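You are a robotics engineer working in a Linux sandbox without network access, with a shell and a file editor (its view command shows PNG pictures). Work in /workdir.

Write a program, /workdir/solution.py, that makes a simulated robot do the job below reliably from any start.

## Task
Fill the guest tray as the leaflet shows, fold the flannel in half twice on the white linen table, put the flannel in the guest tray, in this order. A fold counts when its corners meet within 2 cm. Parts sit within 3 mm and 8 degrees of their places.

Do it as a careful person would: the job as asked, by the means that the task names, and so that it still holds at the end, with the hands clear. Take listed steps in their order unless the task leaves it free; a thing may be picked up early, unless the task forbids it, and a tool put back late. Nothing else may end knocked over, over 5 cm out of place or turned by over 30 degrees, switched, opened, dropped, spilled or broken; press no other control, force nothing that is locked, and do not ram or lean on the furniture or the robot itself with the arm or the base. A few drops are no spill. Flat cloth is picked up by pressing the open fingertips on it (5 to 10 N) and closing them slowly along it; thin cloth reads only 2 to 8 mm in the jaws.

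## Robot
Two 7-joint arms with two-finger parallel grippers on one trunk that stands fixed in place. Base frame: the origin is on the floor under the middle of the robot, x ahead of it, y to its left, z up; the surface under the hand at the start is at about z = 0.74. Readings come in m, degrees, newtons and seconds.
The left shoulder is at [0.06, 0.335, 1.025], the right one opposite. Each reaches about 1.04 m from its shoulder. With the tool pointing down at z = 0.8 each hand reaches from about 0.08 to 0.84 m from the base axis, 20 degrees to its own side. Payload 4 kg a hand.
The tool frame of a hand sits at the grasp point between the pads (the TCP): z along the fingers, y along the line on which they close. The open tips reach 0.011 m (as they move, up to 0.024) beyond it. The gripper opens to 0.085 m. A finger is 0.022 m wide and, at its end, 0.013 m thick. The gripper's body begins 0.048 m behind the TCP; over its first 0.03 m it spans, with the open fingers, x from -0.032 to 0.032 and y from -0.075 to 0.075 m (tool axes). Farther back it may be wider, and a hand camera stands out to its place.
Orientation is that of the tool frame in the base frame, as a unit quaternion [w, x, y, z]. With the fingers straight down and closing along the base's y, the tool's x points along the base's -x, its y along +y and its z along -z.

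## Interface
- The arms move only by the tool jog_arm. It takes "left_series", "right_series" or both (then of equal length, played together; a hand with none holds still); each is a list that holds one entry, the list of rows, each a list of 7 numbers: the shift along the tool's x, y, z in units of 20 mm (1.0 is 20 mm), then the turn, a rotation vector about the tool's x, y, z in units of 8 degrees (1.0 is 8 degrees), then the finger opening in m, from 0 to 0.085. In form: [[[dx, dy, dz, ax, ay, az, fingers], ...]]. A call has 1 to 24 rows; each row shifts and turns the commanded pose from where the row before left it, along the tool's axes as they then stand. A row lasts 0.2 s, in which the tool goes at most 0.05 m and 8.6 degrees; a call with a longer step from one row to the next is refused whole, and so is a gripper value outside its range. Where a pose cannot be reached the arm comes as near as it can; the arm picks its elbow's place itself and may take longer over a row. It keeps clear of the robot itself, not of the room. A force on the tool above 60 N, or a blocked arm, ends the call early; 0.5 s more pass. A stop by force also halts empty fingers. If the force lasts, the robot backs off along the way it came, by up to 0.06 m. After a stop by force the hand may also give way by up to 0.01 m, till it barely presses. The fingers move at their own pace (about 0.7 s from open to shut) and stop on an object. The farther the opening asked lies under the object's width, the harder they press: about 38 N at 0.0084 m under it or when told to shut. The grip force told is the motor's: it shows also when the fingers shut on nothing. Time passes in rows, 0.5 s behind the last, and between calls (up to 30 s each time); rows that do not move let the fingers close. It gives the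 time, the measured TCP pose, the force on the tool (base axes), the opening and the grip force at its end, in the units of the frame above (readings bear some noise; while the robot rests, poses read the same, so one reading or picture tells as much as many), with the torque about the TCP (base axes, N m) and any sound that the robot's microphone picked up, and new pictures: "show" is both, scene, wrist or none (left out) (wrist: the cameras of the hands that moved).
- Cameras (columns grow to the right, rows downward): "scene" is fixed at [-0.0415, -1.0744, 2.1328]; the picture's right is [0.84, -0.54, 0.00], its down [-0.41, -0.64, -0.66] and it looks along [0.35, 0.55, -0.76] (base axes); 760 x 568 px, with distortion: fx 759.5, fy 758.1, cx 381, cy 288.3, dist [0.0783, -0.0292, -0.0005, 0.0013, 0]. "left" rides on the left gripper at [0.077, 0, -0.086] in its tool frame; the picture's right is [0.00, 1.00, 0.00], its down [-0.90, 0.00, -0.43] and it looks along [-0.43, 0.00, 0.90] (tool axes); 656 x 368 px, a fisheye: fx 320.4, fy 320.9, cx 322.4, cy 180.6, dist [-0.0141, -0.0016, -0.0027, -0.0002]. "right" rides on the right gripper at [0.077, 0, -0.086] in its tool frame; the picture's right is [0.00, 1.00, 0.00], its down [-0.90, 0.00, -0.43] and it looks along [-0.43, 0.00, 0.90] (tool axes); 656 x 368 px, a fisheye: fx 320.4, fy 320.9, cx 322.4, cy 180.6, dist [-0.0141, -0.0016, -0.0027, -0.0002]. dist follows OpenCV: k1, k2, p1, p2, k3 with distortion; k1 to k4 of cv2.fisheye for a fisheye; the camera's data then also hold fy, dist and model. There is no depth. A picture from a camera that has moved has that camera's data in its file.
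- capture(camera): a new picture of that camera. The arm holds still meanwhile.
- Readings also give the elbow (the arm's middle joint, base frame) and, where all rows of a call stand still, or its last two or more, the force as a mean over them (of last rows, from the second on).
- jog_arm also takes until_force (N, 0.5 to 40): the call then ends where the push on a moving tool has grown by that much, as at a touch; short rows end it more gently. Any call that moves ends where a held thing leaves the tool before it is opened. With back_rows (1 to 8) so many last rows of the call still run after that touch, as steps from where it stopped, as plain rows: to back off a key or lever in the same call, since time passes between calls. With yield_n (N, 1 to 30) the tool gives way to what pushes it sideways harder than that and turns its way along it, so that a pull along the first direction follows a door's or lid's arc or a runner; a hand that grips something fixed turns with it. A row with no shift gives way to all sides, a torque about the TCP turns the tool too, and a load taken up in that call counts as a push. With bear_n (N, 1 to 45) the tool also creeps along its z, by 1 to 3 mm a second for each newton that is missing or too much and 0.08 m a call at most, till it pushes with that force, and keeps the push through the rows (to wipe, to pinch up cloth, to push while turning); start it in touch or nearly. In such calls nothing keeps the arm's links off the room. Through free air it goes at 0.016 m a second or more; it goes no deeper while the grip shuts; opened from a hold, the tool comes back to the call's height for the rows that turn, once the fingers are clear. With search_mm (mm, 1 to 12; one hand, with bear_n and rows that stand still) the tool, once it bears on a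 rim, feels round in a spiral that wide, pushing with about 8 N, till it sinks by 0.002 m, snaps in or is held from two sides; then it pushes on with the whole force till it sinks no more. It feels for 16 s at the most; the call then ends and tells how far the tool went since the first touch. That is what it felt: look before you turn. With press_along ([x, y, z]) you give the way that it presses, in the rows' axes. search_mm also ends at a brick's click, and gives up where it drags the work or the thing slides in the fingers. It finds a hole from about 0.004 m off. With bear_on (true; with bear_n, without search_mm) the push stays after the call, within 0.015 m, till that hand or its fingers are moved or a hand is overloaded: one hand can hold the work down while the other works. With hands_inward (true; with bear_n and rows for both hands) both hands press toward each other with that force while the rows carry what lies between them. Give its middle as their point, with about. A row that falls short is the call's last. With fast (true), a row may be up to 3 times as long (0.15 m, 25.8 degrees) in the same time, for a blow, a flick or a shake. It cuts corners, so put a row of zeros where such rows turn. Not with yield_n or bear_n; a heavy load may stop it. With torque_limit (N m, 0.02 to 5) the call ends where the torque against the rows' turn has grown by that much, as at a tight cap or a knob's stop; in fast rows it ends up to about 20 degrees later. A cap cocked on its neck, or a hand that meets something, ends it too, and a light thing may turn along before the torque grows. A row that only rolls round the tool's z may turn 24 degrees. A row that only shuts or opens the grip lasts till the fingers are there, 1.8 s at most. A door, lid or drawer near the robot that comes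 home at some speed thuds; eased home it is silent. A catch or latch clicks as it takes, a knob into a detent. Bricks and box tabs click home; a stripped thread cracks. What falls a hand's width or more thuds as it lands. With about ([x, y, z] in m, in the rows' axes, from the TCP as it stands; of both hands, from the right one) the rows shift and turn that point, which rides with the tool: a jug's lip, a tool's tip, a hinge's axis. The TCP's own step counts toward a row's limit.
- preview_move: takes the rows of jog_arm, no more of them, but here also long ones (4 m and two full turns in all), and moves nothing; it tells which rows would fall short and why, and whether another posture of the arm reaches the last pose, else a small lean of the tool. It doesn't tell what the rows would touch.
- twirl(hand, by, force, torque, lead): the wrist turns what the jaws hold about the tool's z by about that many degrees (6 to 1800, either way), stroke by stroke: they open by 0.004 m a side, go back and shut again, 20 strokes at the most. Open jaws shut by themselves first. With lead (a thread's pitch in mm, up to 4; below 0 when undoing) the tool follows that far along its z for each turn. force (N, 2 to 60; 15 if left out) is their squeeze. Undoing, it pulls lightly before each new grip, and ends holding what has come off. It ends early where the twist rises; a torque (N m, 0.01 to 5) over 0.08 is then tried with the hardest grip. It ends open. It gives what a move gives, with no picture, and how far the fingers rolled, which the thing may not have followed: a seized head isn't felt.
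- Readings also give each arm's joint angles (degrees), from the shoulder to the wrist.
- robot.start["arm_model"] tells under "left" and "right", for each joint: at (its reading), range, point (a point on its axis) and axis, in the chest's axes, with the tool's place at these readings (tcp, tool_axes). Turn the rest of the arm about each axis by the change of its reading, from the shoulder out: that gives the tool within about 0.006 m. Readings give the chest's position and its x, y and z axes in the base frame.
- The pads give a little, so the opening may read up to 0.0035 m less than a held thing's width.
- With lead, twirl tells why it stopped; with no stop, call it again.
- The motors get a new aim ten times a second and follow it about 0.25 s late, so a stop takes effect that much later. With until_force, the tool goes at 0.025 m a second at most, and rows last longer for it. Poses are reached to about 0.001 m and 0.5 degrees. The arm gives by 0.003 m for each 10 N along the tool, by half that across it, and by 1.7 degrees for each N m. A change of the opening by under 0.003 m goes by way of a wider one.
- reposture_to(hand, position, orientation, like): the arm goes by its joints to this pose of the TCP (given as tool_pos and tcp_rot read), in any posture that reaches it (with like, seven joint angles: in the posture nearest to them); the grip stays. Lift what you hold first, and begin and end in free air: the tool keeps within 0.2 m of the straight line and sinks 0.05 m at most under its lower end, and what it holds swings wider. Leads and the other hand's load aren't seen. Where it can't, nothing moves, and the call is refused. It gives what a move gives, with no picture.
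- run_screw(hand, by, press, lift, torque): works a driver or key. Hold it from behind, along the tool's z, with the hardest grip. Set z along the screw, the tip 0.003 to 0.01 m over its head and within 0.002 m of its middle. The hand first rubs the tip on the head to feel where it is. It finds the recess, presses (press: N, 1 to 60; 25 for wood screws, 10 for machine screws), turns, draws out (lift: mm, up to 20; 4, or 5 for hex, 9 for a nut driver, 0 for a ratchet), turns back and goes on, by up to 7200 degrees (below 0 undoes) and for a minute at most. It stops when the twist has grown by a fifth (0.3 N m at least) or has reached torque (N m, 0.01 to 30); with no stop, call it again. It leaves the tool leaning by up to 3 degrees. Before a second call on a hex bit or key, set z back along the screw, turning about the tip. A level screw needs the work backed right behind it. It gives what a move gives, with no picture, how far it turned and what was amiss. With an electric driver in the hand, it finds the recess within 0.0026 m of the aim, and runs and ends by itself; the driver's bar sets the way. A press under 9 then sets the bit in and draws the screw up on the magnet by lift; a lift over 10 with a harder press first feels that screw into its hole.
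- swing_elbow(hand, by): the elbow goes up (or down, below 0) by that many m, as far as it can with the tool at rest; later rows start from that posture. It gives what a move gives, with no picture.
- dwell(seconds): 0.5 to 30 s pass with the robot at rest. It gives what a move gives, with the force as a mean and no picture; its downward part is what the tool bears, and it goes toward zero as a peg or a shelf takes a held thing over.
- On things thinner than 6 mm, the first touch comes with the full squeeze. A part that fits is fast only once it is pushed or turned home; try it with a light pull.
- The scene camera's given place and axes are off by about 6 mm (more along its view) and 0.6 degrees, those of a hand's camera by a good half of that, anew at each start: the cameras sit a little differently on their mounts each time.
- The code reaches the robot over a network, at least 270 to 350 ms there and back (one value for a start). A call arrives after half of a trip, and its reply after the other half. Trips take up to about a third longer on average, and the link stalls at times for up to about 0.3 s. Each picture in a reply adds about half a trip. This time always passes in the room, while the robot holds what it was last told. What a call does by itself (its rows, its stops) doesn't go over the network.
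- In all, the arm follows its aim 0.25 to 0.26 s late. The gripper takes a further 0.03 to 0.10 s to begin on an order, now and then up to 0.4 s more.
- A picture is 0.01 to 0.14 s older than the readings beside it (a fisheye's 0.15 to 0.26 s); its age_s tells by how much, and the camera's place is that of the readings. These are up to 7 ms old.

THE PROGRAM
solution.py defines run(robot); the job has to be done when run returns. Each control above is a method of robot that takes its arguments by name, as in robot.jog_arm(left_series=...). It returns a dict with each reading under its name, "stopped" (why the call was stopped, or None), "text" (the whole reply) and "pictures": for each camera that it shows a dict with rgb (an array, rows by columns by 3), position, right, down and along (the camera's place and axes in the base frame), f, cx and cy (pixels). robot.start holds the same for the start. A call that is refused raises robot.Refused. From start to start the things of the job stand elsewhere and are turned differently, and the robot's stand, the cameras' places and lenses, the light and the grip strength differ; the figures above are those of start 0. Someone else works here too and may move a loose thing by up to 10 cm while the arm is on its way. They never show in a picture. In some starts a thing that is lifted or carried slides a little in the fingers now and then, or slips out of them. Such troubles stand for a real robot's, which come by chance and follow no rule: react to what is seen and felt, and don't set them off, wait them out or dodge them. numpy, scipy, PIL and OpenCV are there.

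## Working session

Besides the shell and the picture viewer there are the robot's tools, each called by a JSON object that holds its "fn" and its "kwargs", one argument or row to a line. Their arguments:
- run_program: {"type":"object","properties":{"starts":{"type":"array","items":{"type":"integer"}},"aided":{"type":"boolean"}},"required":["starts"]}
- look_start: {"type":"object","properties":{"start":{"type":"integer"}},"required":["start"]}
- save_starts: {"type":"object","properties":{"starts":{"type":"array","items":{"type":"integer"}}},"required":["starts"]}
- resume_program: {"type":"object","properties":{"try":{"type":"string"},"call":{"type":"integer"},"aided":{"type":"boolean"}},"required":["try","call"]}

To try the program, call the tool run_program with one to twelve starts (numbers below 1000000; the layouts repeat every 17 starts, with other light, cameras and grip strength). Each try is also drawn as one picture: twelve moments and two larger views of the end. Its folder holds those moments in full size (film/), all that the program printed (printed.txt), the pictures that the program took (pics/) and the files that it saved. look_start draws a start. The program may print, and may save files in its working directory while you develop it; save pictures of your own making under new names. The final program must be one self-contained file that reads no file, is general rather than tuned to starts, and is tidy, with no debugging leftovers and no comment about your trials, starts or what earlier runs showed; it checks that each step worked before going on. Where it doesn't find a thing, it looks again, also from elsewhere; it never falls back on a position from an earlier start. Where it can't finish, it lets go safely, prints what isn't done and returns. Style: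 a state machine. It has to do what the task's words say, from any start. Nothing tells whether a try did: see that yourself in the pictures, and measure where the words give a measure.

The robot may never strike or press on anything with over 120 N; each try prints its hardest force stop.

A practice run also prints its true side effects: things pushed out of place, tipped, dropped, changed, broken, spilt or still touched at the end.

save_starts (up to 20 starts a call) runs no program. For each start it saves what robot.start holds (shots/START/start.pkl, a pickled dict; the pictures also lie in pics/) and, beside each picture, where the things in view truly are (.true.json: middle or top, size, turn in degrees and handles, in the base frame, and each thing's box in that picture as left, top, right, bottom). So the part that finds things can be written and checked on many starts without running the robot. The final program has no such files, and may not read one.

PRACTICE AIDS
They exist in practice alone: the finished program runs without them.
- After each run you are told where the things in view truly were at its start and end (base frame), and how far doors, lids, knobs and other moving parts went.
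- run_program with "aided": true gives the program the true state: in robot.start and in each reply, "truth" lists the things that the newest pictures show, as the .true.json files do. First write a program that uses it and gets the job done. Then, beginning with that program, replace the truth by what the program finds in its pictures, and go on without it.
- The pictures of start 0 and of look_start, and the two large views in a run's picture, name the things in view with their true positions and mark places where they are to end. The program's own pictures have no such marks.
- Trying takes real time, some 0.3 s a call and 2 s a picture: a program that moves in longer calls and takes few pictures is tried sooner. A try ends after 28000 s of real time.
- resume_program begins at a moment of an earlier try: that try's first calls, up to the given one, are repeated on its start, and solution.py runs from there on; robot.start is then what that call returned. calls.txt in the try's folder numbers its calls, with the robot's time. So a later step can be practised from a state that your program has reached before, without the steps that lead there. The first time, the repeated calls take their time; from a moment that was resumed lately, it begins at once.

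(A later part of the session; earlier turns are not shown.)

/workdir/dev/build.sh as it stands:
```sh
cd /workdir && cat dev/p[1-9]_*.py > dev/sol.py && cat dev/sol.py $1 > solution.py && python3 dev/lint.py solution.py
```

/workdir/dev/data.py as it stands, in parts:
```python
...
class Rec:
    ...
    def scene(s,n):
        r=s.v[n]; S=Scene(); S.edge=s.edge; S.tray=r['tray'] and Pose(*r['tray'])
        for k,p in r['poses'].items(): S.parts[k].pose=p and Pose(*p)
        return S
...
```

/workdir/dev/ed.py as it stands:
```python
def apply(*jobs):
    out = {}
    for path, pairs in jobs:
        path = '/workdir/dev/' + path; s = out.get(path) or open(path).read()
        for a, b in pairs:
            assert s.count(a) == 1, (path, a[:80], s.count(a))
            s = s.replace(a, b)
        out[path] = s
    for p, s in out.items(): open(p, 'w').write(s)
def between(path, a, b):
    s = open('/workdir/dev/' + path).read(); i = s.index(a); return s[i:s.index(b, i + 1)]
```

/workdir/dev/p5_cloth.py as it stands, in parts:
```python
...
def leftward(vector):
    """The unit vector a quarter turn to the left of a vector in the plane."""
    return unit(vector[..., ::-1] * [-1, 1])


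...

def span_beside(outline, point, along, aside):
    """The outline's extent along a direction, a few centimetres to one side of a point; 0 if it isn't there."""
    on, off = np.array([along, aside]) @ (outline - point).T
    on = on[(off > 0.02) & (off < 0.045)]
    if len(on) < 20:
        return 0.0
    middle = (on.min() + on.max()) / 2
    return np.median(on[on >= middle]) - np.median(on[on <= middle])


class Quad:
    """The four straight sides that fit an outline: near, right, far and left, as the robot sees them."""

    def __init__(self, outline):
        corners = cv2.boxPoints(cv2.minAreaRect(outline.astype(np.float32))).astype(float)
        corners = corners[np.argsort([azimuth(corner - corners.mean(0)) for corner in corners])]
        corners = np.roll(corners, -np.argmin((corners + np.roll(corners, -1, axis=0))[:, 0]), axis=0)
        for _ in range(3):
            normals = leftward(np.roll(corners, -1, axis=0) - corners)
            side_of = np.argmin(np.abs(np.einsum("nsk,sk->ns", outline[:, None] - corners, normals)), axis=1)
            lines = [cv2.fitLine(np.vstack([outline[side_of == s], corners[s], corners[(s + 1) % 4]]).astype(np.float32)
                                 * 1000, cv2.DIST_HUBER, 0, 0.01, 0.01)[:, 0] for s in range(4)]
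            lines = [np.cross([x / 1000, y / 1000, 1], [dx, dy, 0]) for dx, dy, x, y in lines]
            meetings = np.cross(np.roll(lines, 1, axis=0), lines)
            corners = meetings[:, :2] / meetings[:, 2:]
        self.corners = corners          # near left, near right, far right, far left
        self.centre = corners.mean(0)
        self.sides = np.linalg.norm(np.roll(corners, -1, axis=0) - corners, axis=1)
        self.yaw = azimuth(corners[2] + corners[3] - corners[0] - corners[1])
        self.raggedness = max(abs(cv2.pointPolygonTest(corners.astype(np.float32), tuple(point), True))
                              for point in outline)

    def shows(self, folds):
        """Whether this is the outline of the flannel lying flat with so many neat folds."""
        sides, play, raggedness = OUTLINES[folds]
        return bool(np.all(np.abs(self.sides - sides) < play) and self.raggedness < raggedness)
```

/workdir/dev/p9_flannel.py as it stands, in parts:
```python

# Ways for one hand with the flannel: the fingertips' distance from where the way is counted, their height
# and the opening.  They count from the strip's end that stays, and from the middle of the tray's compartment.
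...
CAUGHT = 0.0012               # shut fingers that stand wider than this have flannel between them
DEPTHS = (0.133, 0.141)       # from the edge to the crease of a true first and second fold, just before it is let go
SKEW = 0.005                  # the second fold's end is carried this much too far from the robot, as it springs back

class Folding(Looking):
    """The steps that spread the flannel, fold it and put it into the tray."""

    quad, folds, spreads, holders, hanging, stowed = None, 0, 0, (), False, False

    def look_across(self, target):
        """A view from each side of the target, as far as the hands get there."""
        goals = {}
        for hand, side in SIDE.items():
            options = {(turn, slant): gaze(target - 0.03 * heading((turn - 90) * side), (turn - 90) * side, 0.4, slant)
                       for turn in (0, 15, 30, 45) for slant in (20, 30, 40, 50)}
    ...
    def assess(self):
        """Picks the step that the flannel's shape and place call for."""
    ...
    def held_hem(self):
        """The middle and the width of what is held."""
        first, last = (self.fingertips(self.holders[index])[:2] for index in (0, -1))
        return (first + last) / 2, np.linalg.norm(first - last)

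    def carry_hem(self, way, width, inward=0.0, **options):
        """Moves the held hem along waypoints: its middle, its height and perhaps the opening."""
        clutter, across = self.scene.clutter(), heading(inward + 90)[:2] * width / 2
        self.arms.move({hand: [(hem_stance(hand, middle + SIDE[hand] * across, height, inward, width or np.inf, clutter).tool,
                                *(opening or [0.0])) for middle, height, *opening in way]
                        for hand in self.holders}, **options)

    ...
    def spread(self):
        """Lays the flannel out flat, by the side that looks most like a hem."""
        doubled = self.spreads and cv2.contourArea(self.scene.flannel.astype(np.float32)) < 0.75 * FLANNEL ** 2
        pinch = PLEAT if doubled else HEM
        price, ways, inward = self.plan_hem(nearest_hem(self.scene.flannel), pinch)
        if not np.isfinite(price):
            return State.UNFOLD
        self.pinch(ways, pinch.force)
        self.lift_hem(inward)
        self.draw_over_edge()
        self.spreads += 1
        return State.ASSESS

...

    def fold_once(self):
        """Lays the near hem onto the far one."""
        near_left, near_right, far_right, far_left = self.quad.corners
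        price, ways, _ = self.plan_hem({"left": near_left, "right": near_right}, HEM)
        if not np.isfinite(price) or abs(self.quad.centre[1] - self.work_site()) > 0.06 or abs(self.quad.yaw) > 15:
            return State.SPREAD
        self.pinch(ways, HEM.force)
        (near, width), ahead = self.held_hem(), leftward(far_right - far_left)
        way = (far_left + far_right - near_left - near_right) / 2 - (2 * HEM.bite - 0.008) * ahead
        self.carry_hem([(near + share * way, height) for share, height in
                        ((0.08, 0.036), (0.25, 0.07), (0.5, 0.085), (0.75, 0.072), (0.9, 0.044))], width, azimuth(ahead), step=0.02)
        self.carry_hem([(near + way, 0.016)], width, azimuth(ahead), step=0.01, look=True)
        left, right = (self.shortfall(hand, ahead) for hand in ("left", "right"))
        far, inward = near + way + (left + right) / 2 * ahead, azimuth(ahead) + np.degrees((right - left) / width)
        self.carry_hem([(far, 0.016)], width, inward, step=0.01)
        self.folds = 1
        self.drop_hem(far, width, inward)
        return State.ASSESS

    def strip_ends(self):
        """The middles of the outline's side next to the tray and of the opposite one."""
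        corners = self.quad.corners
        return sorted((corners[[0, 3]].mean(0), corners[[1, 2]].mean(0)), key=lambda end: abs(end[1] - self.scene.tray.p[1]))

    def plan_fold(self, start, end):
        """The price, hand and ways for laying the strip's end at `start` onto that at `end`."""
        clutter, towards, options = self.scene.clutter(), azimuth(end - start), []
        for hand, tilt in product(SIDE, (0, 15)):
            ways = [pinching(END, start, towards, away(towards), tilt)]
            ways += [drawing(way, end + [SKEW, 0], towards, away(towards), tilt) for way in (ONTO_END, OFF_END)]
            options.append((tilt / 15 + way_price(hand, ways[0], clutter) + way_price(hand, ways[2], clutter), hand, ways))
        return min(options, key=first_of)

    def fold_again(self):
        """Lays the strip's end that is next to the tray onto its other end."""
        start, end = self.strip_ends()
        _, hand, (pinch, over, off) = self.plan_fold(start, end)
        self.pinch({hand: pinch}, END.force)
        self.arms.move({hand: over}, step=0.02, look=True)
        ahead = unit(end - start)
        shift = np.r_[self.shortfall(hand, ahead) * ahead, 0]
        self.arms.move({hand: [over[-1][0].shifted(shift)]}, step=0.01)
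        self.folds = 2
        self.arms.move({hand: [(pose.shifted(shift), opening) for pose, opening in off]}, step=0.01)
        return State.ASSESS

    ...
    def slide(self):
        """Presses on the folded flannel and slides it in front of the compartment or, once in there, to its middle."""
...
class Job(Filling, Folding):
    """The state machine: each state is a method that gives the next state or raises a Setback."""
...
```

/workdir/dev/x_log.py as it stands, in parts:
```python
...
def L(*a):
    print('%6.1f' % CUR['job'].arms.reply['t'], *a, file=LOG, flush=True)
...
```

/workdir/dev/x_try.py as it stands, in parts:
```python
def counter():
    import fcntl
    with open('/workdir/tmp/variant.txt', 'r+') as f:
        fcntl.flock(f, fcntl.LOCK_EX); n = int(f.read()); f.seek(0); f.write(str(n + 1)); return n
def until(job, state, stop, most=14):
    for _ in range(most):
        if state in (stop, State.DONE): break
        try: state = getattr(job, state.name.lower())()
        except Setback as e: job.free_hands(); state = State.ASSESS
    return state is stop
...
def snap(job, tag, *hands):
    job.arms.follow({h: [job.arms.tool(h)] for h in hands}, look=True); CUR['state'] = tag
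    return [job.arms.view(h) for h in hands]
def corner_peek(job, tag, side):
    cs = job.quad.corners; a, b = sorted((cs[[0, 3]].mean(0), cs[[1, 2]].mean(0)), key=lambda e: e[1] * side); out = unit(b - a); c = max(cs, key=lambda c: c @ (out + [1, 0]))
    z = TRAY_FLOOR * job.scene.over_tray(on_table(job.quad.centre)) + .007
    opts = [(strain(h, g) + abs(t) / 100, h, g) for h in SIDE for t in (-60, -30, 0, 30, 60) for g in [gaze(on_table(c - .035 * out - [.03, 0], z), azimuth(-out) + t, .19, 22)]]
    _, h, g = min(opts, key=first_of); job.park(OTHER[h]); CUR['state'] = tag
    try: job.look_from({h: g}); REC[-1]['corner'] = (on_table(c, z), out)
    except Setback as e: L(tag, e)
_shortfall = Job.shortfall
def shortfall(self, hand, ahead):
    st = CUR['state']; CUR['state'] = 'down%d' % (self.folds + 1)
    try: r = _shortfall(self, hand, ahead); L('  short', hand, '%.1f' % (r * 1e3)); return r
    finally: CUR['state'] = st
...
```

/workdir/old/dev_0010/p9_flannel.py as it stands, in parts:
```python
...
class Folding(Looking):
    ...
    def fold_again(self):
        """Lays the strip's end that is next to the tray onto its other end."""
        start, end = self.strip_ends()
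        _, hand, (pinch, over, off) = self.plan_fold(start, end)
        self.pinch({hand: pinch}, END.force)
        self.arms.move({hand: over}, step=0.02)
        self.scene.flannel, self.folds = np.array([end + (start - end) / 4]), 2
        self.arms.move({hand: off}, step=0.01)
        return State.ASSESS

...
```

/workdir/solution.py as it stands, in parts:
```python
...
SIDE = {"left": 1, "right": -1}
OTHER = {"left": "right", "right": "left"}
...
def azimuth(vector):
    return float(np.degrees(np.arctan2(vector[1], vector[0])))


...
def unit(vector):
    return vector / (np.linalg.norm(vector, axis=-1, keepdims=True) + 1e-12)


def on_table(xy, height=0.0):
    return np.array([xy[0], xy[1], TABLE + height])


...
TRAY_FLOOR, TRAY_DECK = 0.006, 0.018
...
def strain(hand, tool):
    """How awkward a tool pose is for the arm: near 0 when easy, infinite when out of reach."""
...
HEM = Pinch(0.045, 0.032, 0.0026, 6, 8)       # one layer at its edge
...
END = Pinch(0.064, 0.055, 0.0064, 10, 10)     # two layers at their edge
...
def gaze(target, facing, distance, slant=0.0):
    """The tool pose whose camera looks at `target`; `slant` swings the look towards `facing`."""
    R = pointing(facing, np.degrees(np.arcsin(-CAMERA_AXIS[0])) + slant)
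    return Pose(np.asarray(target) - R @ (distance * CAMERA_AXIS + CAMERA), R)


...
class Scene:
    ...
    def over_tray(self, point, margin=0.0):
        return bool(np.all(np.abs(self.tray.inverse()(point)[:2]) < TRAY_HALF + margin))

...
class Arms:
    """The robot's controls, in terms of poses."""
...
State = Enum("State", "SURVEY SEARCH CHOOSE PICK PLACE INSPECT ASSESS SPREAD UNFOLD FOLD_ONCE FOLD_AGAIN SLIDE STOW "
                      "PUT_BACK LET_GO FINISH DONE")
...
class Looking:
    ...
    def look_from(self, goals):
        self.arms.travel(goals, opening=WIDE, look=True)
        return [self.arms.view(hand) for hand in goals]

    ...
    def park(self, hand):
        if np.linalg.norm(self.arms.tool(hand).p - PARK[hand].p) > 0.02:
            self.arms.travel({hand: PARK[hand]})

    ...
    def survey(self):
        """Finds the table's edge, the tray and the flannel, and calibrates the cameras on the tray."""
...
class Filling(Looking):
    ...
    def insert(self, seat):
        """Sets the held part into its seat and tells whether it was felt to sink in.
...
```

View /workdir/tmp/b.png

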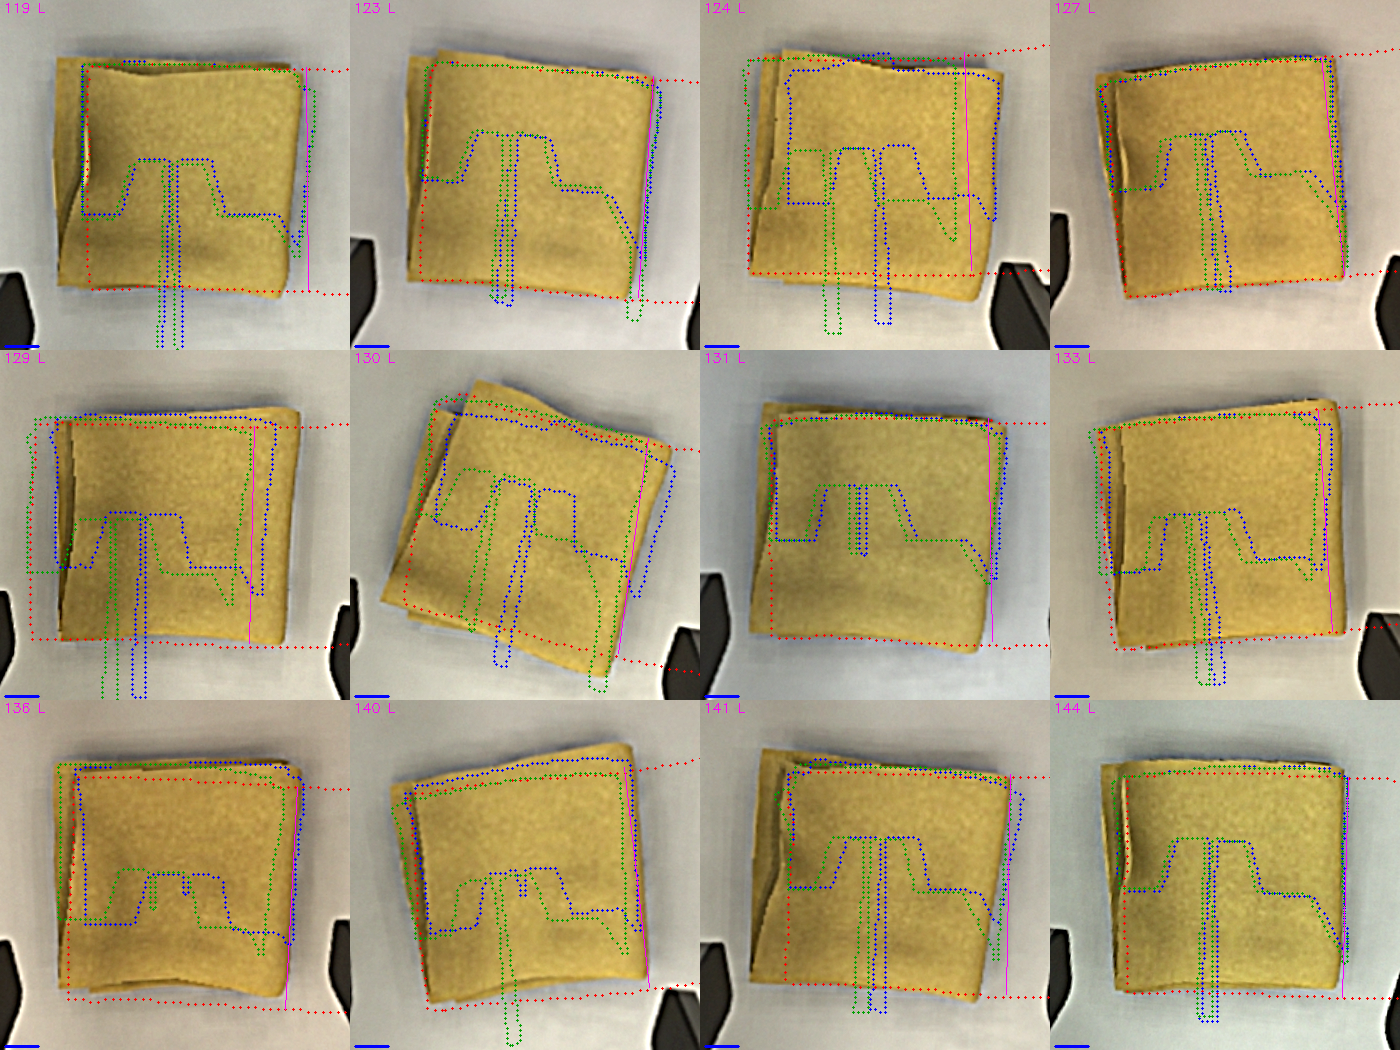

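View /workdir/tmp/a.png

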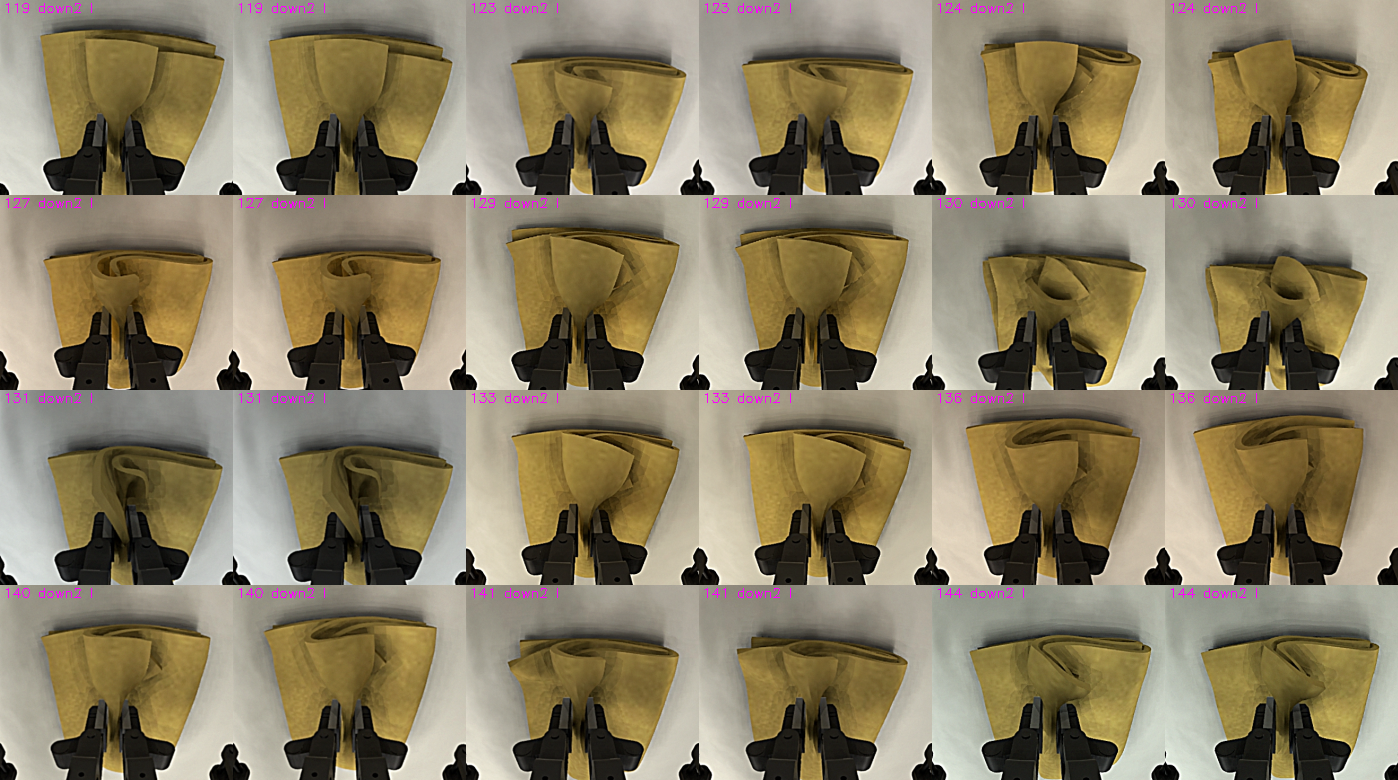

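```bash
cd /workdir
cat > tmp/e1.py <<'E'
import sys; sys.path.insert(0,'/workdir/dev')
from ed import *
span=between('p5_cloth.py','def span_beside','class Quad')
open('/workdir/dev/x_try.py','a').write(span)
s=open('/workdir/dev/x_try.py').read(); i=s.index('_shortfall = '); j=s.index('def span_beside'); open('/workdir/dev/x_try.py','w').write(s[:i]+s[j:])
apply(('p5_cloth.py',[(span,'')]),
('p9_flannel.py',[(between('p9_flannel.py','DEPTHS = ','\n\nclass Folding'),'''# In the second fold the inner layer comes out longer than the outer one.  To share that out between both ends,
# the first fold lays its hem SHEAR away from the tray, and turned by TWIST degrees in the same sense.
SHEAR, TWIST = 0.004, 1.0
'''),
(between('p9_flannel.py','    def shortfall','    def fold_once'),''),
(between('p9_flannel.py','        (near, width), ahead','    def strip_ends'),'''        (near, width), ahead = self.held_hem(), leftward(far_right - far_left)
        side = np.sign(self.quad.centre[1] - self.scene.tray.p[1])
        way = (far_left + far_right - near_left - near_right) / 2 - HEM_LOSS * ahead + side * SHEAR * leftward(ahead)
        inward = azimuth(ahead) + side * TWIST
        self.carry_hem([(near + share * way, height) for share, height in ONTO_HEM], width, inward, step=0.02)
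        self.carry_hem([(near + way, 0.016)], width, inward, step=0.01)
        self.folds = 1
        self.drop_hem(near + way, width, inward)
        return State.ASSESS

'''),
('# Ways for one hand with','''# The first fold's arc (share of the way, height), and how much shorter its way is than the flannel is long.
ONTO_HEM = ((0.08, 0.036), (0.25, 0.07), (0.5, 0.085), (0.75, 0.072), (0.9, 0.044))
HEM_LOSS = 0.059
# Ways for one hand with'''),
('end + [SKEW, 0]','end'),
(between('p9_flannel.py','        self.arms.move({hand: over}, step=0.02, look=True)','        return State.ASSESS'),'''        self.arms.move({hand: over}, step=0.02)
        self.scene.flannel, self.folds = np.array([end + (start - end) / 4]), 2
        self.arms.move({hand: off}, step=0.01)
''')]))
E
python3 tmp/e1.py
cat >> dev/x_try.py <<'E'
def low_peek(job, tag, side):
    cs = job.quad.corners; a, b = sorted((cs[[0, 3]].mean(0), cs[[1, 2]].mean(0)), key=lambda e: e[1] * side); out = unit(b - a); c = max(cs, key=lambda c: c @ (out + [1, 0]))
    z = TRAY_FLOOR * job.scene.over_tray(on_table(job.quad.centre)) + .007
    opts = [(strain(h, g) + abs(t + 30 * side) / 30 + (60 - s) / 8, h, g) for h in SIDE for t in range(-60, 61, 15) for s in (35, 45, 55, 60) for g in [gaze(on_table(c - .02 * out - [.02, 0], z), azimuth(-out) + t, .22 + (s - 35) / 400, s)]]
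    p, h, g = min(opts, key=first_of); job.park(OTHER[h]); CUR['state'] = tag
    try:
        if np.isfinite(p): job.look_from({h: g}); REC[-1]['corner'] = (on_table(c, z), out); job.park(h)
    except Setback as e: L(tag, e)
E
cat > tmp/exp.py <<'E'
_drop = Job.drop_hem
def drop_hem(self, *a):
    if CUR['state'] == 'fold_once':
        snap(self, 'down1', *SIDE); CUR['state'] = 'fold_once'
    _drop(self, *a)
Job.drop_hem = drop_hem
_move = Arms.move
def move(self, ways, **k):
    j = CUR['job']
    if CUR.get('state') == 'fold_again' and k.get('step') == .02:
        _move(self, {h: w[:-2] for h, w in ways.items()}, **k); snap(j, 'over2', *ways)
        _move(self, {h: w[-2:] for h, w in ways.items()}, **k); snap(j, 'down2', *ways); CUR['state'] = 'fold_again'
    else: _move(self, ways, **k)
Arms.move = move
def dev_run(job):
    global SHEAR, TWIST
    n = counter(); L('variant', 'H%d' % (n % 2)); job.survey()
    SHEAR, TWIST = [(.004, 1), (.008, 2)][n % 2]
    if not until(job, State.ASSESS, State.FOLD_ONCE, 8): return
    job.fold_once(); job.assess(); side = np.sign(job.quad.centre[1] - job.scene.tray.p[1])
    if job.quad.sides[1::2].max() > .16: return
    job.fold_again(); state = job.assess()
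    if job.quad.sides.max() > .175: return
    job.slide(); state = job.assess(); corner_peek(job, 'table', side); low_peek(job, 'low', side)
    if state is State.UNFOLD: return
    until(job, state, State.INSPECT, 7); corner_peek(job, 'tray', side); low_peek(job, 'lowtray', side); job.park('left'); job.park('right')
E
echo 0 > tmp/variant.txt; sh dev/build.sh "dev/x_log.py dev/x_try.py tmp/exp.py"; python3 dev/lint.py solution.py
```

```text
(no output)
```

{"fn": "run_program", "kwargs": {
  "starts": [146,147,148,150,153,157,158,161,163,164,165,167],
  "aided": true
}}

```text
start 146: the program ran to its end; ended at 268 s after 77 calls; force stops 0; side effects: none; picture: runs/058_start146/film.png
truly, at the start (base frame, m): guest tray middle [0.61, -0.04, 0.754], turned -89.0 degrees; guest soap dish middle [0.522, -0.211, 0.753], turned 70.0 degrees; guest soap middle [0.509, -0.37, 0.751], turned -166.0 degrees; rinsing tumbler middle [0.867, -0.32, 0.783], turned -167.0 degrees; cotton pad jar middle [0.567, -0.453, 0.763], turned -130.0 degrees; jar lid middle [0.689, -0.235, 0.755], turned -103.0 degrees; small shampoo bottle middle [0.772, -0.32, 0.78], turned 60.0 degrees; small conditioner bottle middle [0.581, -0.354, 0.78], turned 81.0 degrees; small lotion bottle middle [0.764, -0.406, 0.78], turned -88.0 degrees; flannel middle [0.645, 0.327, 0.756]; white linen table top [0.735, 0.1, 0.74], turned 90.0 degrees; guest tray top [0.529, -0.042, 0.746], turned -89.0 degrees
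truly, at the end (base frame, m): guest tray middle [0.61, -0.04, 0.754], turned -89.0 degrees; guest soap dish middle [0.522, -0.211, 0.753], turned 70.0 degrees; guest soap middle [0.509, -0.37, 0.751], turned -166.0 degrees; rinsing tumbler middle [0.867, -0.32, 0.783], turned -167.0 degrees; cotton pad jar middle [0.567, -0.453, 0.763], turned -130.0 degrees; jar lid middle [0.689, -0.235, 0.755], turned -103.0 degrees; small shampoo bottle middle [0.772, -0.32, 0.78], turned 60.0 degrees; small conditioner bottle middle [0.581, -0.354, 0.78], turned 81.0 degrees; small lotion bottle middle [0.764, -0.406, 0.78], turned -88.0 degrees; flannel middle [0.532, -0.054, 0.759]; white linen table top [0.735, 0.1, 0.74], turned 90.0 degrees; guest tray top [0.529, -0.042, 0.746], turned -89.0 degrees

start 147: the program ran to its end; ended at 256 s after 72 calls; force stops 0; side effects: none; picture: runs/058_start147/film.png
truly, at the start (base frame, m): guest tray middle [0.601, -0.127, 0.754], turned 86.0 degrees; guest soap dish middle [0.484, -0.381, 0.753], turned -88.0 degrees; guest soap middle [0.536, -0.505, 0.751], turned -166.0 degrees; rinsing tumbler middle [0.736, -0.518, 0.783], turned -176.0 degrees; cotton pad jar middle [0.683, -0.379, 0.763], turned -163.0 degrees; jar lid middle [0.63, -0.511, 0.755], turned 3.0 degrees; small shampoo bottle middle [0.426, -0.591, 0.78], turned 120.0 degrees; small conditioner bottle middle [0.564, -0.391, 0.78], turned -174.0 degrees; small lotion bottle middle [0.471, -0.463, 0.78], turned 19.0 degrees; flannel middle [0.568, 0.195, 0.756]; white linen table top [0.735, -0.05, 0.74], turned 90.0 degrees; guest tray top [0.682, -0.133, 0.746], turned 86.0 degrees
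truly, at the end (base frame, m): guest tray middle [0.601, -0.127, 0.754], turned 86.0 degrees; guest soap dish middle [0.484, -0.381, 0.753], turned -88.0 degrees; guest soap middle [0.536, -0.505, 0.751], turned -166.0 degrees; rinsing tumbler middle [0.736, -0.518, 0.783], turned -176.0 degrees; cotton pad jar middle [0.683, -0.379, 0.763], turned -163.0 degrees; jar lid middle [0.63, -0.511, 0.755], turned 3.0 degrees; small shampoo bottle middle [0.426, -0.591, 0.78], turned 120.0 degrees; small conditioner bottle middle [0.564, -0.391, 0.78], turned -174.0 degrees; small lotion bottle middle [0.471, -0.463, 0.78], turned 19.0 degrees; flannel middle [0.683, -0.143, 0.759]; white linen table top [0.735, -0.05, 0.74], turned 90.0 degrees; guest tray top [0.682, -0.133, 0.746], turned 86.0 degrees

start 148: the program ran to its end; ended at 304 s after 85 calls; force stops 0; side effects: none; picture: runs/058_start148/film.png
truly, at the start (base frame, m): guest tray middle [0.568, -0.06, 0.754], turned -103.0 degrees; guest soap dish middle [0.398, -0.266, 0.753], turned -120.0 degrees; guest soap middle [0.602, -0.375, 0.751], turned -165.0 degrees; rinsing tumbler middle [0.758, -0.337, 0.783], turned 121.0 degrees; cotton pad jar middle [0.669, -0.453, 0.763], turned 61.0 degrees; jar lid middle [0.521, -0.305, 0.755], turned 18.0 degrees; small shampoo bottle middle [0.382, -0.377, 0.78], turned 162.0 degrees; small conditioner bottle middle [0.594, -0.232, 0.78], turned -31.0 degrees; small lotion bottle middle [0.631, -0.302, 0.78], turned -94.0 degrees; flannel middle [0.569, 0.277, 0.757]; white linen table top [0.685, 0.05, 0.74], turned 90.0 degrees; guest tray top [0.489, -0.043, 0.746], turned -103.0 degrees
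truly, at the end (base frame, m): guest tray middle [0.568, -0.06, 0.754], turned -103.0 degrees; guest soap dish middle [0.398, -0.266, 0.753], turned -120.0 degrees; guest soap middle [0.602, -0.375, 0.751], turned -165.0 degrees; rinsing tumbler middle [0.758, -0.337, 0.783], turned 121.0 degrees; cotton pad jar middle [0.669, -0.453, 0.763], turned 61.0 degrees; jar lid middle [0.521, -0.305, 0.755], turned 18.0 degrees; small shampoo bottle middle [0.382, -0.377, 0.78], turned 162.0 degrees; small conditioner bottle middle [0.594, -0.232, 0.78], turned -31.0 degrees; small lotion bottle middle [0.631, -0.302, 0.78], turned -94.0 degrees; flannel middle [0.49, -0.053, 0.758]; white linen table top [0.685, 0.05, 0.74], turned 90.0 degrees; guest tray top [0.489, -0.043, 0.746], turned -103.0 degrees

start 150: the program ran to its end; ended at 293 s after 87 calls; force stops 0; side effects: none; picture: runs/058_start150/film.png
truly, at the start (base frame, m): guest tray middle [0.588, -0.033, 0.754], turned -90.0 degrees; guest soap dish middle [0.39, -0.198, 0.753], turned -8.0 degrees; guest soap middle [0.428, -0.448, 0.751], turned -154.0 degrees; rinsing tumbler middle [0.63, -0.338, 0.783], turned -85.0 degrees; cotton pad jar middle [0.748, -0.402, 0.763], turned 24.0 degrees; jar lid middle [0.48, -0.204, 0.755], turned -6.0 degrees; small shampoo bottle middle [0.627, -0.259, 0.78], turned 81.0 degrees; small conditioner bottle middle [0.528, -0.364, 0.78], turned 97.0 degrees; small lotion bottle middle [0.412, -0.337, 0.78], turned -82.0 degrees; flannel middle [0.63, 0.277, 0.755]; white linen table top [0.685, 0.05, 0.74], turned 90.0 degrees; guest tray top [0.507, -0.034, 0.746], turned -90.0 degrees
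truly, at the end (base frame, m): guest tray middle [0.588, -0.033, 0.754], turned -90.0 degrees; guest soap dish middle [0.39, -0.198, 0.753], turned -8.0 degrees; guest soap middle [0.428, -0.448, 0.751], turned -154.0 degrees; rinsing tumbler middle [0.63, -0.338, 0.783], turned -85.0 degrees; cotton pad jar middle [0.748, -0.402, 0.763], turned 24.0 degrees; jar lid middle [0.48, -0.204, 0.755], turned -6.0 degrees; small shampoo bottle middle [0.627, -0.259, 0.78], turned 81.0 degrees; small conditioner bottle middle [0.528, -0.364, 0.78], turned 97.0 degrees; small lotion bottle middle [0.412, -0.337, 0.78], turned -82.0 degrees; flannel middle [0.508, -0.047, 0.76]; white linen table top [0.685, 0.05, 0.74], turned 90.0 degrees; guest tray top [0.507, -0.034, 0.746], turned -90.0 degrees

start 153: the program ran to its end; ended at 372 s after 101 calls; force stops 0; side effects: none; picture: runs/058_start153/film.png
truly, at the start (base frame, m): guest tray middle [0.603, -0.04, 0.754], turned -72.0 degrees; guest soap dish middle [0.427, -0.256, 0.753], turned -95.0 degrees; guest soap middle [0.385, -0.364, 0.751], turned -47.0 degrees; rinsing tumbler middle [0.707, -0.283, 0.783], turned -47.0 degrees; cotton pad jar middle [0.825, -0.258, 0.763], turned 97.0 degrees; jar lid middle [0.529, -0.511, 0.755], turned -13.0 degrees; small shampoo bottle middle [0.563, -0.402, 0.78], turned -155.0 degrees; small conditioner bottle middle [0.698, -0.464, 0.78], turned 71.0 degrees; small lotion bottle middle [0.456, -0.4, 0.78], turned 4.0 degrees; flannel middle [0.632, 0.219, 0.758]; white linen table top [0.685, 0.05, 0.74], turned 90.0 degrees; guest tray top [0.527, -0.066, 0.746], turned -72.0 degrees
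truly, at the end (base frame, m): guest tray middle [0.603, -0.04, 0.754], turned -71.0 degrees; guest soap dish middle [0.427, -0.256, 0.753], turned -95.0 degrees; guest soap middle [0.385, -0.364, 0.751], turned -47.0 degrees; rinsing tumbler middle [0.707, -0.283, 0.783], turned -47.0 degrees; cotton pad jar middle [0.825, -0.258, 0.763], turned 97.0 degrees; jar lid middle [0.529, -0.511, 0.755], turned -13.0 degrees; small shampoo bottle middle [0.563, -0.402, 0.78], turned -155.0 degrees; small conditioner bottle middle [0.698, -0.464, 0.78], turned 71.0 degrees; small lotion bottle middle [0.456, -0.4, 0.78], turned 4.0 degrees; flannel middle [0.531, -0.079, 0.759]; white linen table top [0.685, 0.05, 0.74], turned 90.0 degrees; guest tray top [0.527, -0.066, 0.746], turned -71.0 degrees

start 157: the program ran to its end; ended at 311 s after 93 calls; force stops 0; side effects: none; picture: runs/058_start157/film.png
truly, at the start (base frame, m): guest tray middle [0.714, -0.116, 0.754], turned -78.0 degrees; guest soap dish middle [0.639, -0.347, 0.753], turned -90.0 degrees; guest soap middle [0.591, -0.478, 0.751], turned 9.0 degrees; rinsing tumbler middle [0.775, -0.465, 0.783], turned 20.0 degrees; cotton pad jar middle [0.553, -0.359, 0.763], turned 18.0 degrees; jar lid middle [0.789, -0.34, 0.755], turned -149.0 degrees; small shampoo bottle middle [0.48, -0.494, 0.78], turned 140.0 degrees; small conditioner bottle middle [0.686, -0.477, 0.78], turned 81.0 degrees; small lotion bottle middle [0.619, -0.568, 0.78], turned 48.0 degrees; flannel middle [0.611, 0.118, 0.755]; white linen table top [0.785, -0.05, 0.74], turned 90.0 degrees; guest tray top [0.635, -0.133, 0.746], turned -78.0 degrees
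truly, at the end (base frame, m): guest tray middle [0.714, -0.116, 0.754], turned -78.0 degrees; guest soap dish middle [0.639, -0.347, 0.753], turned -90.0 degrees; guest soap middle [0.591, -0.478, 0.751], turned 9.0 degrees; rinsing tumbler middle [0.775, -0.465, 0.783], turned 20.0 degrees; cotton pad jar middle [0.553, -0.359, 0.763], turned 18.0 degrees; jar lid middle [0.789, -0.34, 0.755], turned -149.0 degrees; small shampoo bottle middle [0.48, -0.494, 0.78], turned 140.0 degrees; small conditioner bottle middle [0.686, -0.477, 0.78], turned 81.0 degrees; small lotion bottle middle [0.619, -0.568, 0.78], turned 48.0 degrees; flannel middle [0.638, -0.146, 0.759]; white linen table top [0.785, -0.05, 0.74], turned 90.0 degrees; guest tray top [0.635, -0.133, 0.746], turned -78.0 degrees

start 158: the program ran to its end; ended at 280 s after 86 calls; force stops 0; side effects: none; picture: runs/058_start158/film.png
truly, at the start (base frame, m): guest tray middle [0.614, -0.087, 0.754], turned 75.0 degrees; guest soap dish middle [0.475, -0.342, 0.753], turned -18.0 degrees; guest soap middle [0.604, -0.548, 0.751], turned -155.0 degrees; rinsing tumbler middle [0.92, -0.328, 0.783], turned -111.0 degrees; cotton pad jar middle [0.573, -0.343, 0.763], turned 11.0 degrees; jar lid middle [0.742, -0.427, 0.755], turned -160.0 degrees; small shampoo bottle middle [0.798, -0.353, 0.78], turned -140.0 degrees; small conditioner bottle middle [0.646, -0.363, 0.78], turned 55.0 degrees; small lotion bottle middle [0.583, -0.422, 0.78], turned 169.0 degrees; flannel middle [0.592, 0.209, 0.755]; white linen table top [0.735, 0.0, 0.74], turned 90.0 degrees; guest tray top [0.692, -0.107, 0.746], turned 75.0 degrees
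truly, at the end (base frame, m): guest tray middle [0.614, -0.087, 0.754], turned 75.0 degrees; guest soap dish middle [0.475, -0.342, 0.753], turned -18.0 degrees; guest soap middle [0.604, -0.548, 0.751], turned -155.0 degrees; rinsing tumbler middle [0.92, -0.328, 0.783], turned -111.0 degrees; cotton pad jar middle [0.573, -0.343, 0.763], turned 11.0 degrees; jar lid middle [0.742, -0.427, 0.755], turned -160.0 degrees; small shampoo bottle middle [0.798, -0.353, 0.78], turned -140.0 degrees; small conditioner bottle middle [0.646, -0.363, 0.78], turned 55.0 degrees; small lotion bottle middle [0.583, -0.422, 0.78], turned 169.0 degrees; flannel middle [0.69, -0.121, 0.759]; white linen table top [0.735, 0.0, 0.74], turned 90.0 degrees; guest tray top [0.692, -0.107, 0.746], turned 75.0 degrees

start 161: the program ran to its end; ended at 311 s after 93 calls; force stops 0; side effects: none; picture: runs/058_start161/film.png
truly, at the start (base frame, m): guest tray middle [0.605, -0.124, 0.754], turned -72.0 degrees; guest soap dish middle [0.546, -0.336, 0.753], turned -160.0 degrees; guest soap middle [0.424, -0.413, 0.751], turned -66.0 degrees; rinsing tumbler middle [0.533, -0.446, 0.783], turned 99.0 degrees; cotton pad jar middle [0.413, -0.558, 0.763], turned 98.0 degrees; jar lid middle [0.834, -0.325, 0.755], turned -29.0 degrees; small shampoo bottle middle [0.353, -0.473, 0.78], turned 103.0 degrees; small conditioner bottle middle [0.667, -0.425, 0.78], turned 94.0 degrees; small lotion bottle middle [0.4, -0.347, 0.78], turned -89.0 degrees; flannel middle [0.503, 0.083, 0.757]; white linen table top [0.685, -0.05, 0.74], turned 90.0 degrees; guest tray top [0.528, -0.149, 0.746], turned -72.0 degrees; guest tray leaflet middle [0.928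, -0.029, 0.873], turned -90.0 degrees
truly, at the end (base frame, m): guest tray middle [0.605, -0.124, 0.754], turned -72.0 degrees; guest soap dish middle [0.546, -0.336, 0.753], turned -160.0 degrees; guest soap middle [0.424, -0.413, 0.751], turned -66.0 degrees; rinsing tumbler middle [0.533, -0.446, 0.783], turned 99.0 degrees; cotton pad jar middle [0.413, -0.558, 0.763], turned 98.0 degrees; jar lid middle [0.834, -0.325, 0.755], turned -29.0 degrees; small shampoo bottle middle [0.353, -0.473, 0.78], turned 103.0 degrees; small conditioner bottle middle [0.667, -0.425, 0.78], turned 94.0 degrees; small lotion bottle middle [0.4, -0.347, 0.78], turned -89.0 degrees; flannel middle [0.533, -0.16, 0.759]; white linen table top [0.685, -0.05, 0.74], turned 90.0 degrees; guest tray top [0.528, -0.149, 0.746], turned -72.0 degrees

start 163: the program ran to its end; ended at 305 s after 85 calls; force stops 0; side effects: none; picture: runs/058_start163/film.png
truly, at the start (base frame, m): guest tray middle [0.61, -0.04, 0.754], turned -89.0 degrees; guest soap dish middle [0.522, -0.211, 0.753], turned 70.0 degrees; guest soap middle [0.509, -0.37, 0.751], turned -166.0 degrees; rinsing tumbler middle [0.867, -0.32, 0.783], turned -167.0 degrees; cotton pad jar middle [0.567, -0.453, 0.763], turned -130.0 degrees; jar lid middle [0.689, -0.235, 0.755], turned -103.0 degrees; small shampoo bottle middle [0.772, -0.32, 0.78], turned 60.0 degrees; small conditioner bottle middle [0.581, -0.354, 0.78], turned 81.0 degrees; small lotion bottle middle [0.764, -0.406, 0.78], turned -88.0 degrees; flannel middle [0.645, 0.327, 0.756]; white linen table top [0.735, 0.1, 0.74], turned 90.0 degrees; guest tray top [0.529, -0.042, 0.746], turned -89.0 degrees
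truly, at the end (base frame, m): guest tray middle [0.61, -0.04, 0.754], turned -89.0 degrees; guest soap dish middle [0.522, -0.211, 0.753], turned 70.0 degrees; guest soap middle [0.509, -0.37, 0.751], turned -166.0 degrees; rinsing tumbler middle [0.867, -0.32, 0.783], turned -167.0 degrees; cotton pad jar middle [0.567, -0.453, 0.763], turned -130.0 degrees; jar lid middle [0.689, -0.235, 0.755], turned -103.0 degrees; small shampoo bottle middle [0.772, -0.32, 0.78], turned 60.0 degrees; small conditioner bottle middle [0.581, -0.354, 0.78], turned 81.0 degrees; small lotion bottle middle [0.764, -0.406, 0.78], turned -88.0 degrees; flannel middle [0.529, -0.052, 0.759]; white linen table top [0.735, 0.1, 0.74], turned 90.0 degrees; guest tray top [0.529, -0.042, 0.746], turned -89.0 degrees

start 164: the program ran to its end; ended at 268 s after 77 calls; force stops 0; side effects: none; picture: runs/058_start164/film.png
truly, at the start (base frame, m): guest tray middle [0.601, -0.127, 0.754], turned 86.0 degrees; guest soap dish middle [0.484, -0.381, 0.753], turned -88.0 degrees; guest soap middle [0.536, -0.505, 0.751], turned -166.0 degrees; rinsing tumbler middle [0.736, -0.518, 0.783], turned -176.0 degrees; cotton pad jar middle [0.683, -0.379, 0.763], turned -163.0 degrees; jar lid middle [0.63, -0.511, 0.755], turned 3.0 degrees; small shampoo bottle middle [0.426, -0.591, 0.78], turned 120.0 degrees; small conditioner bottle middle [0.564, -0.391, 0.78], turned -174.0 degrees; small lotion bottle middle [0.471, -0.463, 0.78], turned 19.0 degrees; flannel middle [0.568, 0.195, 0.756]; white linen table top [0.735, -0.05, 0.74], turned 90.0 degrees; guest tray top [0.682, -0.133, 0.746], turned 86.0 degrees
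truly, at the end (base frame, m): guest tray middle [0.601, -0.127, 0.754], turned 86.0 degrees; guest soap dish middle [0.484, -0.381, 0.753], turned -88.0 degrees; guest soap middle [0.536, -0.505, 0.751], turned -166.0 degrees; rinsing tumbler middle [0.736, -0.518, 0.783], turned -176.0 degrees; cotton pad jar middle [0.683, -0.379, 0.763], turned -163.0 degrees; jar lid middle [0.63, -0.511, 0.755], turned 3.0 degrees; small shampoo bottle middle [0.426, -0.591, 0.78], turned 120.0 degrees; small conditioner bottle middle [0.564, -0.391, 0.78], turned -174.0 degrees; small lotion bottle middle [0.471, -0.463, 0.78], turned 19.0 degrees; flannel middle [0.684, -0.144, 0.759]; white linen table top [0.735, -0.05, 0.74], turned 90.0 degrees; guest tray top [0.682, -0.133, 0.746], turned 86.0 degrees

start 165: the program ran to its end; ended at 301 s after 86 calls; force stops 0; side effects: none; picture: runs/058_start165/film.png
truly, at the start (base frame, m): guest tray middle [0.568, -0.06, 0.754], turned -103.0 degrees; guest soap dish middle [0.398, -0.266, 0.753], turned -120.0 degrees; guest soap middle [0.602, -0.375, 0.751], turned -165.0 degrees; rinsing tumbler middle [0.758, -0.337, 0.783], turned 121.0 degrees; cotton pad jar middle [0.669, -0.453, 0.763], turned 61.0 degrees; jar lid middle [0.521, -0.305, 0.755], turned 18.0 degrees; small shampoo bottle middle [0.382, -0.377, 0.78], turned 162.0 degrees; small conditioner bottle middle [0.594, -0.232, 0.78], turned -31.0 degrees; small lotion bottle middle [0.631, -0.302, 0.78], turned -94.0 degrees; flannel middle [0.569, 0.277, 0.757]; white linen table top [0.685, 0.05, 0.74], turned 90.0 degrees; guest tray top [0.489, -0.043, 0.746], turned -103.0 degrees
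truly, at the end (base frame, m): guest tray middle [0.568, -0.06, 0.754], turned -103.0 degrees; guest soap dish middle [0.398, -0.266, 0.753], turned -120.0 degrees; guest soap middle [0.602, -0.375, 0.751], turned -165.0 degrees; rinsing tumbler middle [0.758, -0.337, 0.783], turned 121.0 degrees; cotton pad jar middle [0.669, -0.453, 0.763], turned 61.0 degrees; jar lid middle [0.521, -0.305, 0.755], turned 18.0 degrees; small shampoo bottle middle [0.382, -0.377, 0.78], turned 162.0 degrees; small conditioner bottle middle [0.594, -0.232, 0.78], turned -31.0 degrees; small lotion bottle middle [0.631, -0.302, 0.78], turned -94.0 degrees; flannel middle [0.486, -0.053, 0.758]; white linen table top [0.685, 0.05, 0.74], turned 90.0 degrees; guest tray top [0.489, -0.043, 0.746], turned -103.0 degrees

start 167: the program ran to its end; ended at 301 s after 85 calls; force stops 0; side effects: none; picture: runs/058_start167/film.png
truly, at the start (base frame, m): guest tray middle [0.588, -0.034, 0.754], turned -90.0 degrees; guest soap dish middle [0.39, -0.199, 0.753], turned -8.0 degrees; guest soap middle [0.428, -0.448, 0.751], turned -154.0 degrees; rinsing tumbler middle [0.63, -0.339, 0.783], turned -85.0 degrees; cotton pad jar middle [0.748, -0.403, 0.763], turned 24.0 degrees; jar lid middle [0.48, -0.204, 0.755], turned -6.0 degrees; small shampoo bottle middle [0.626, -0.259, 0.78], turned 81.0 degrees; small conditioner bottle middle [0.528, -0.364, 0.78], turned 97.0 degrees; small lotion bottle middle [0.411, -0.337, 0.78], turned -82.0 degrees; flannel middle [0.63, 0.277, 0.755]; white linen table top [0.685, 0.05, 0.74], turned 90.0 degrees; guest tray top [0.507, -0.034, 0.746], turned -90.0 degrees; guest tray leaflet middle [0.911,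 0.155, 0.873], turned -91.0 degrees
truly, at the end (base frame, m): guest tray middle [0.588, -0.034, 0.754], turned -90.0 degrees; guest soap dish middle [0.39, -0.199, 0.753], turned -8.0 degrees; guest soap middle [0.428, -0.448, 0.751], turned -154.0 degrees; rinsing tumbler middle [0.63, -0.339, 0.783], turned -85.0 degrees; cotton pad jar middle [0.748, -0.403, 0.763], turned 24.0 degrees; jar lid middle [0.48, -0.204, 0.755], turned -6.0 degrees; small shampoo bottle middle [0.626, -0.259, 0.78], turned 81.0 degrees; small conditioner bottle middle [0.528, -0.364, 0.78], turned 97.0 degrees; small lotion bottle middle [0.411, -0.337, 0.78], turned -82.0 degrees; flannel middle [0.507, -0.048, 0.758]; white linen table top [0.685, 0.05, 0.74], turned 90.0 degrees; guest tray top [0.507, -0.034, 0.746], turned -90.0 degrees
```

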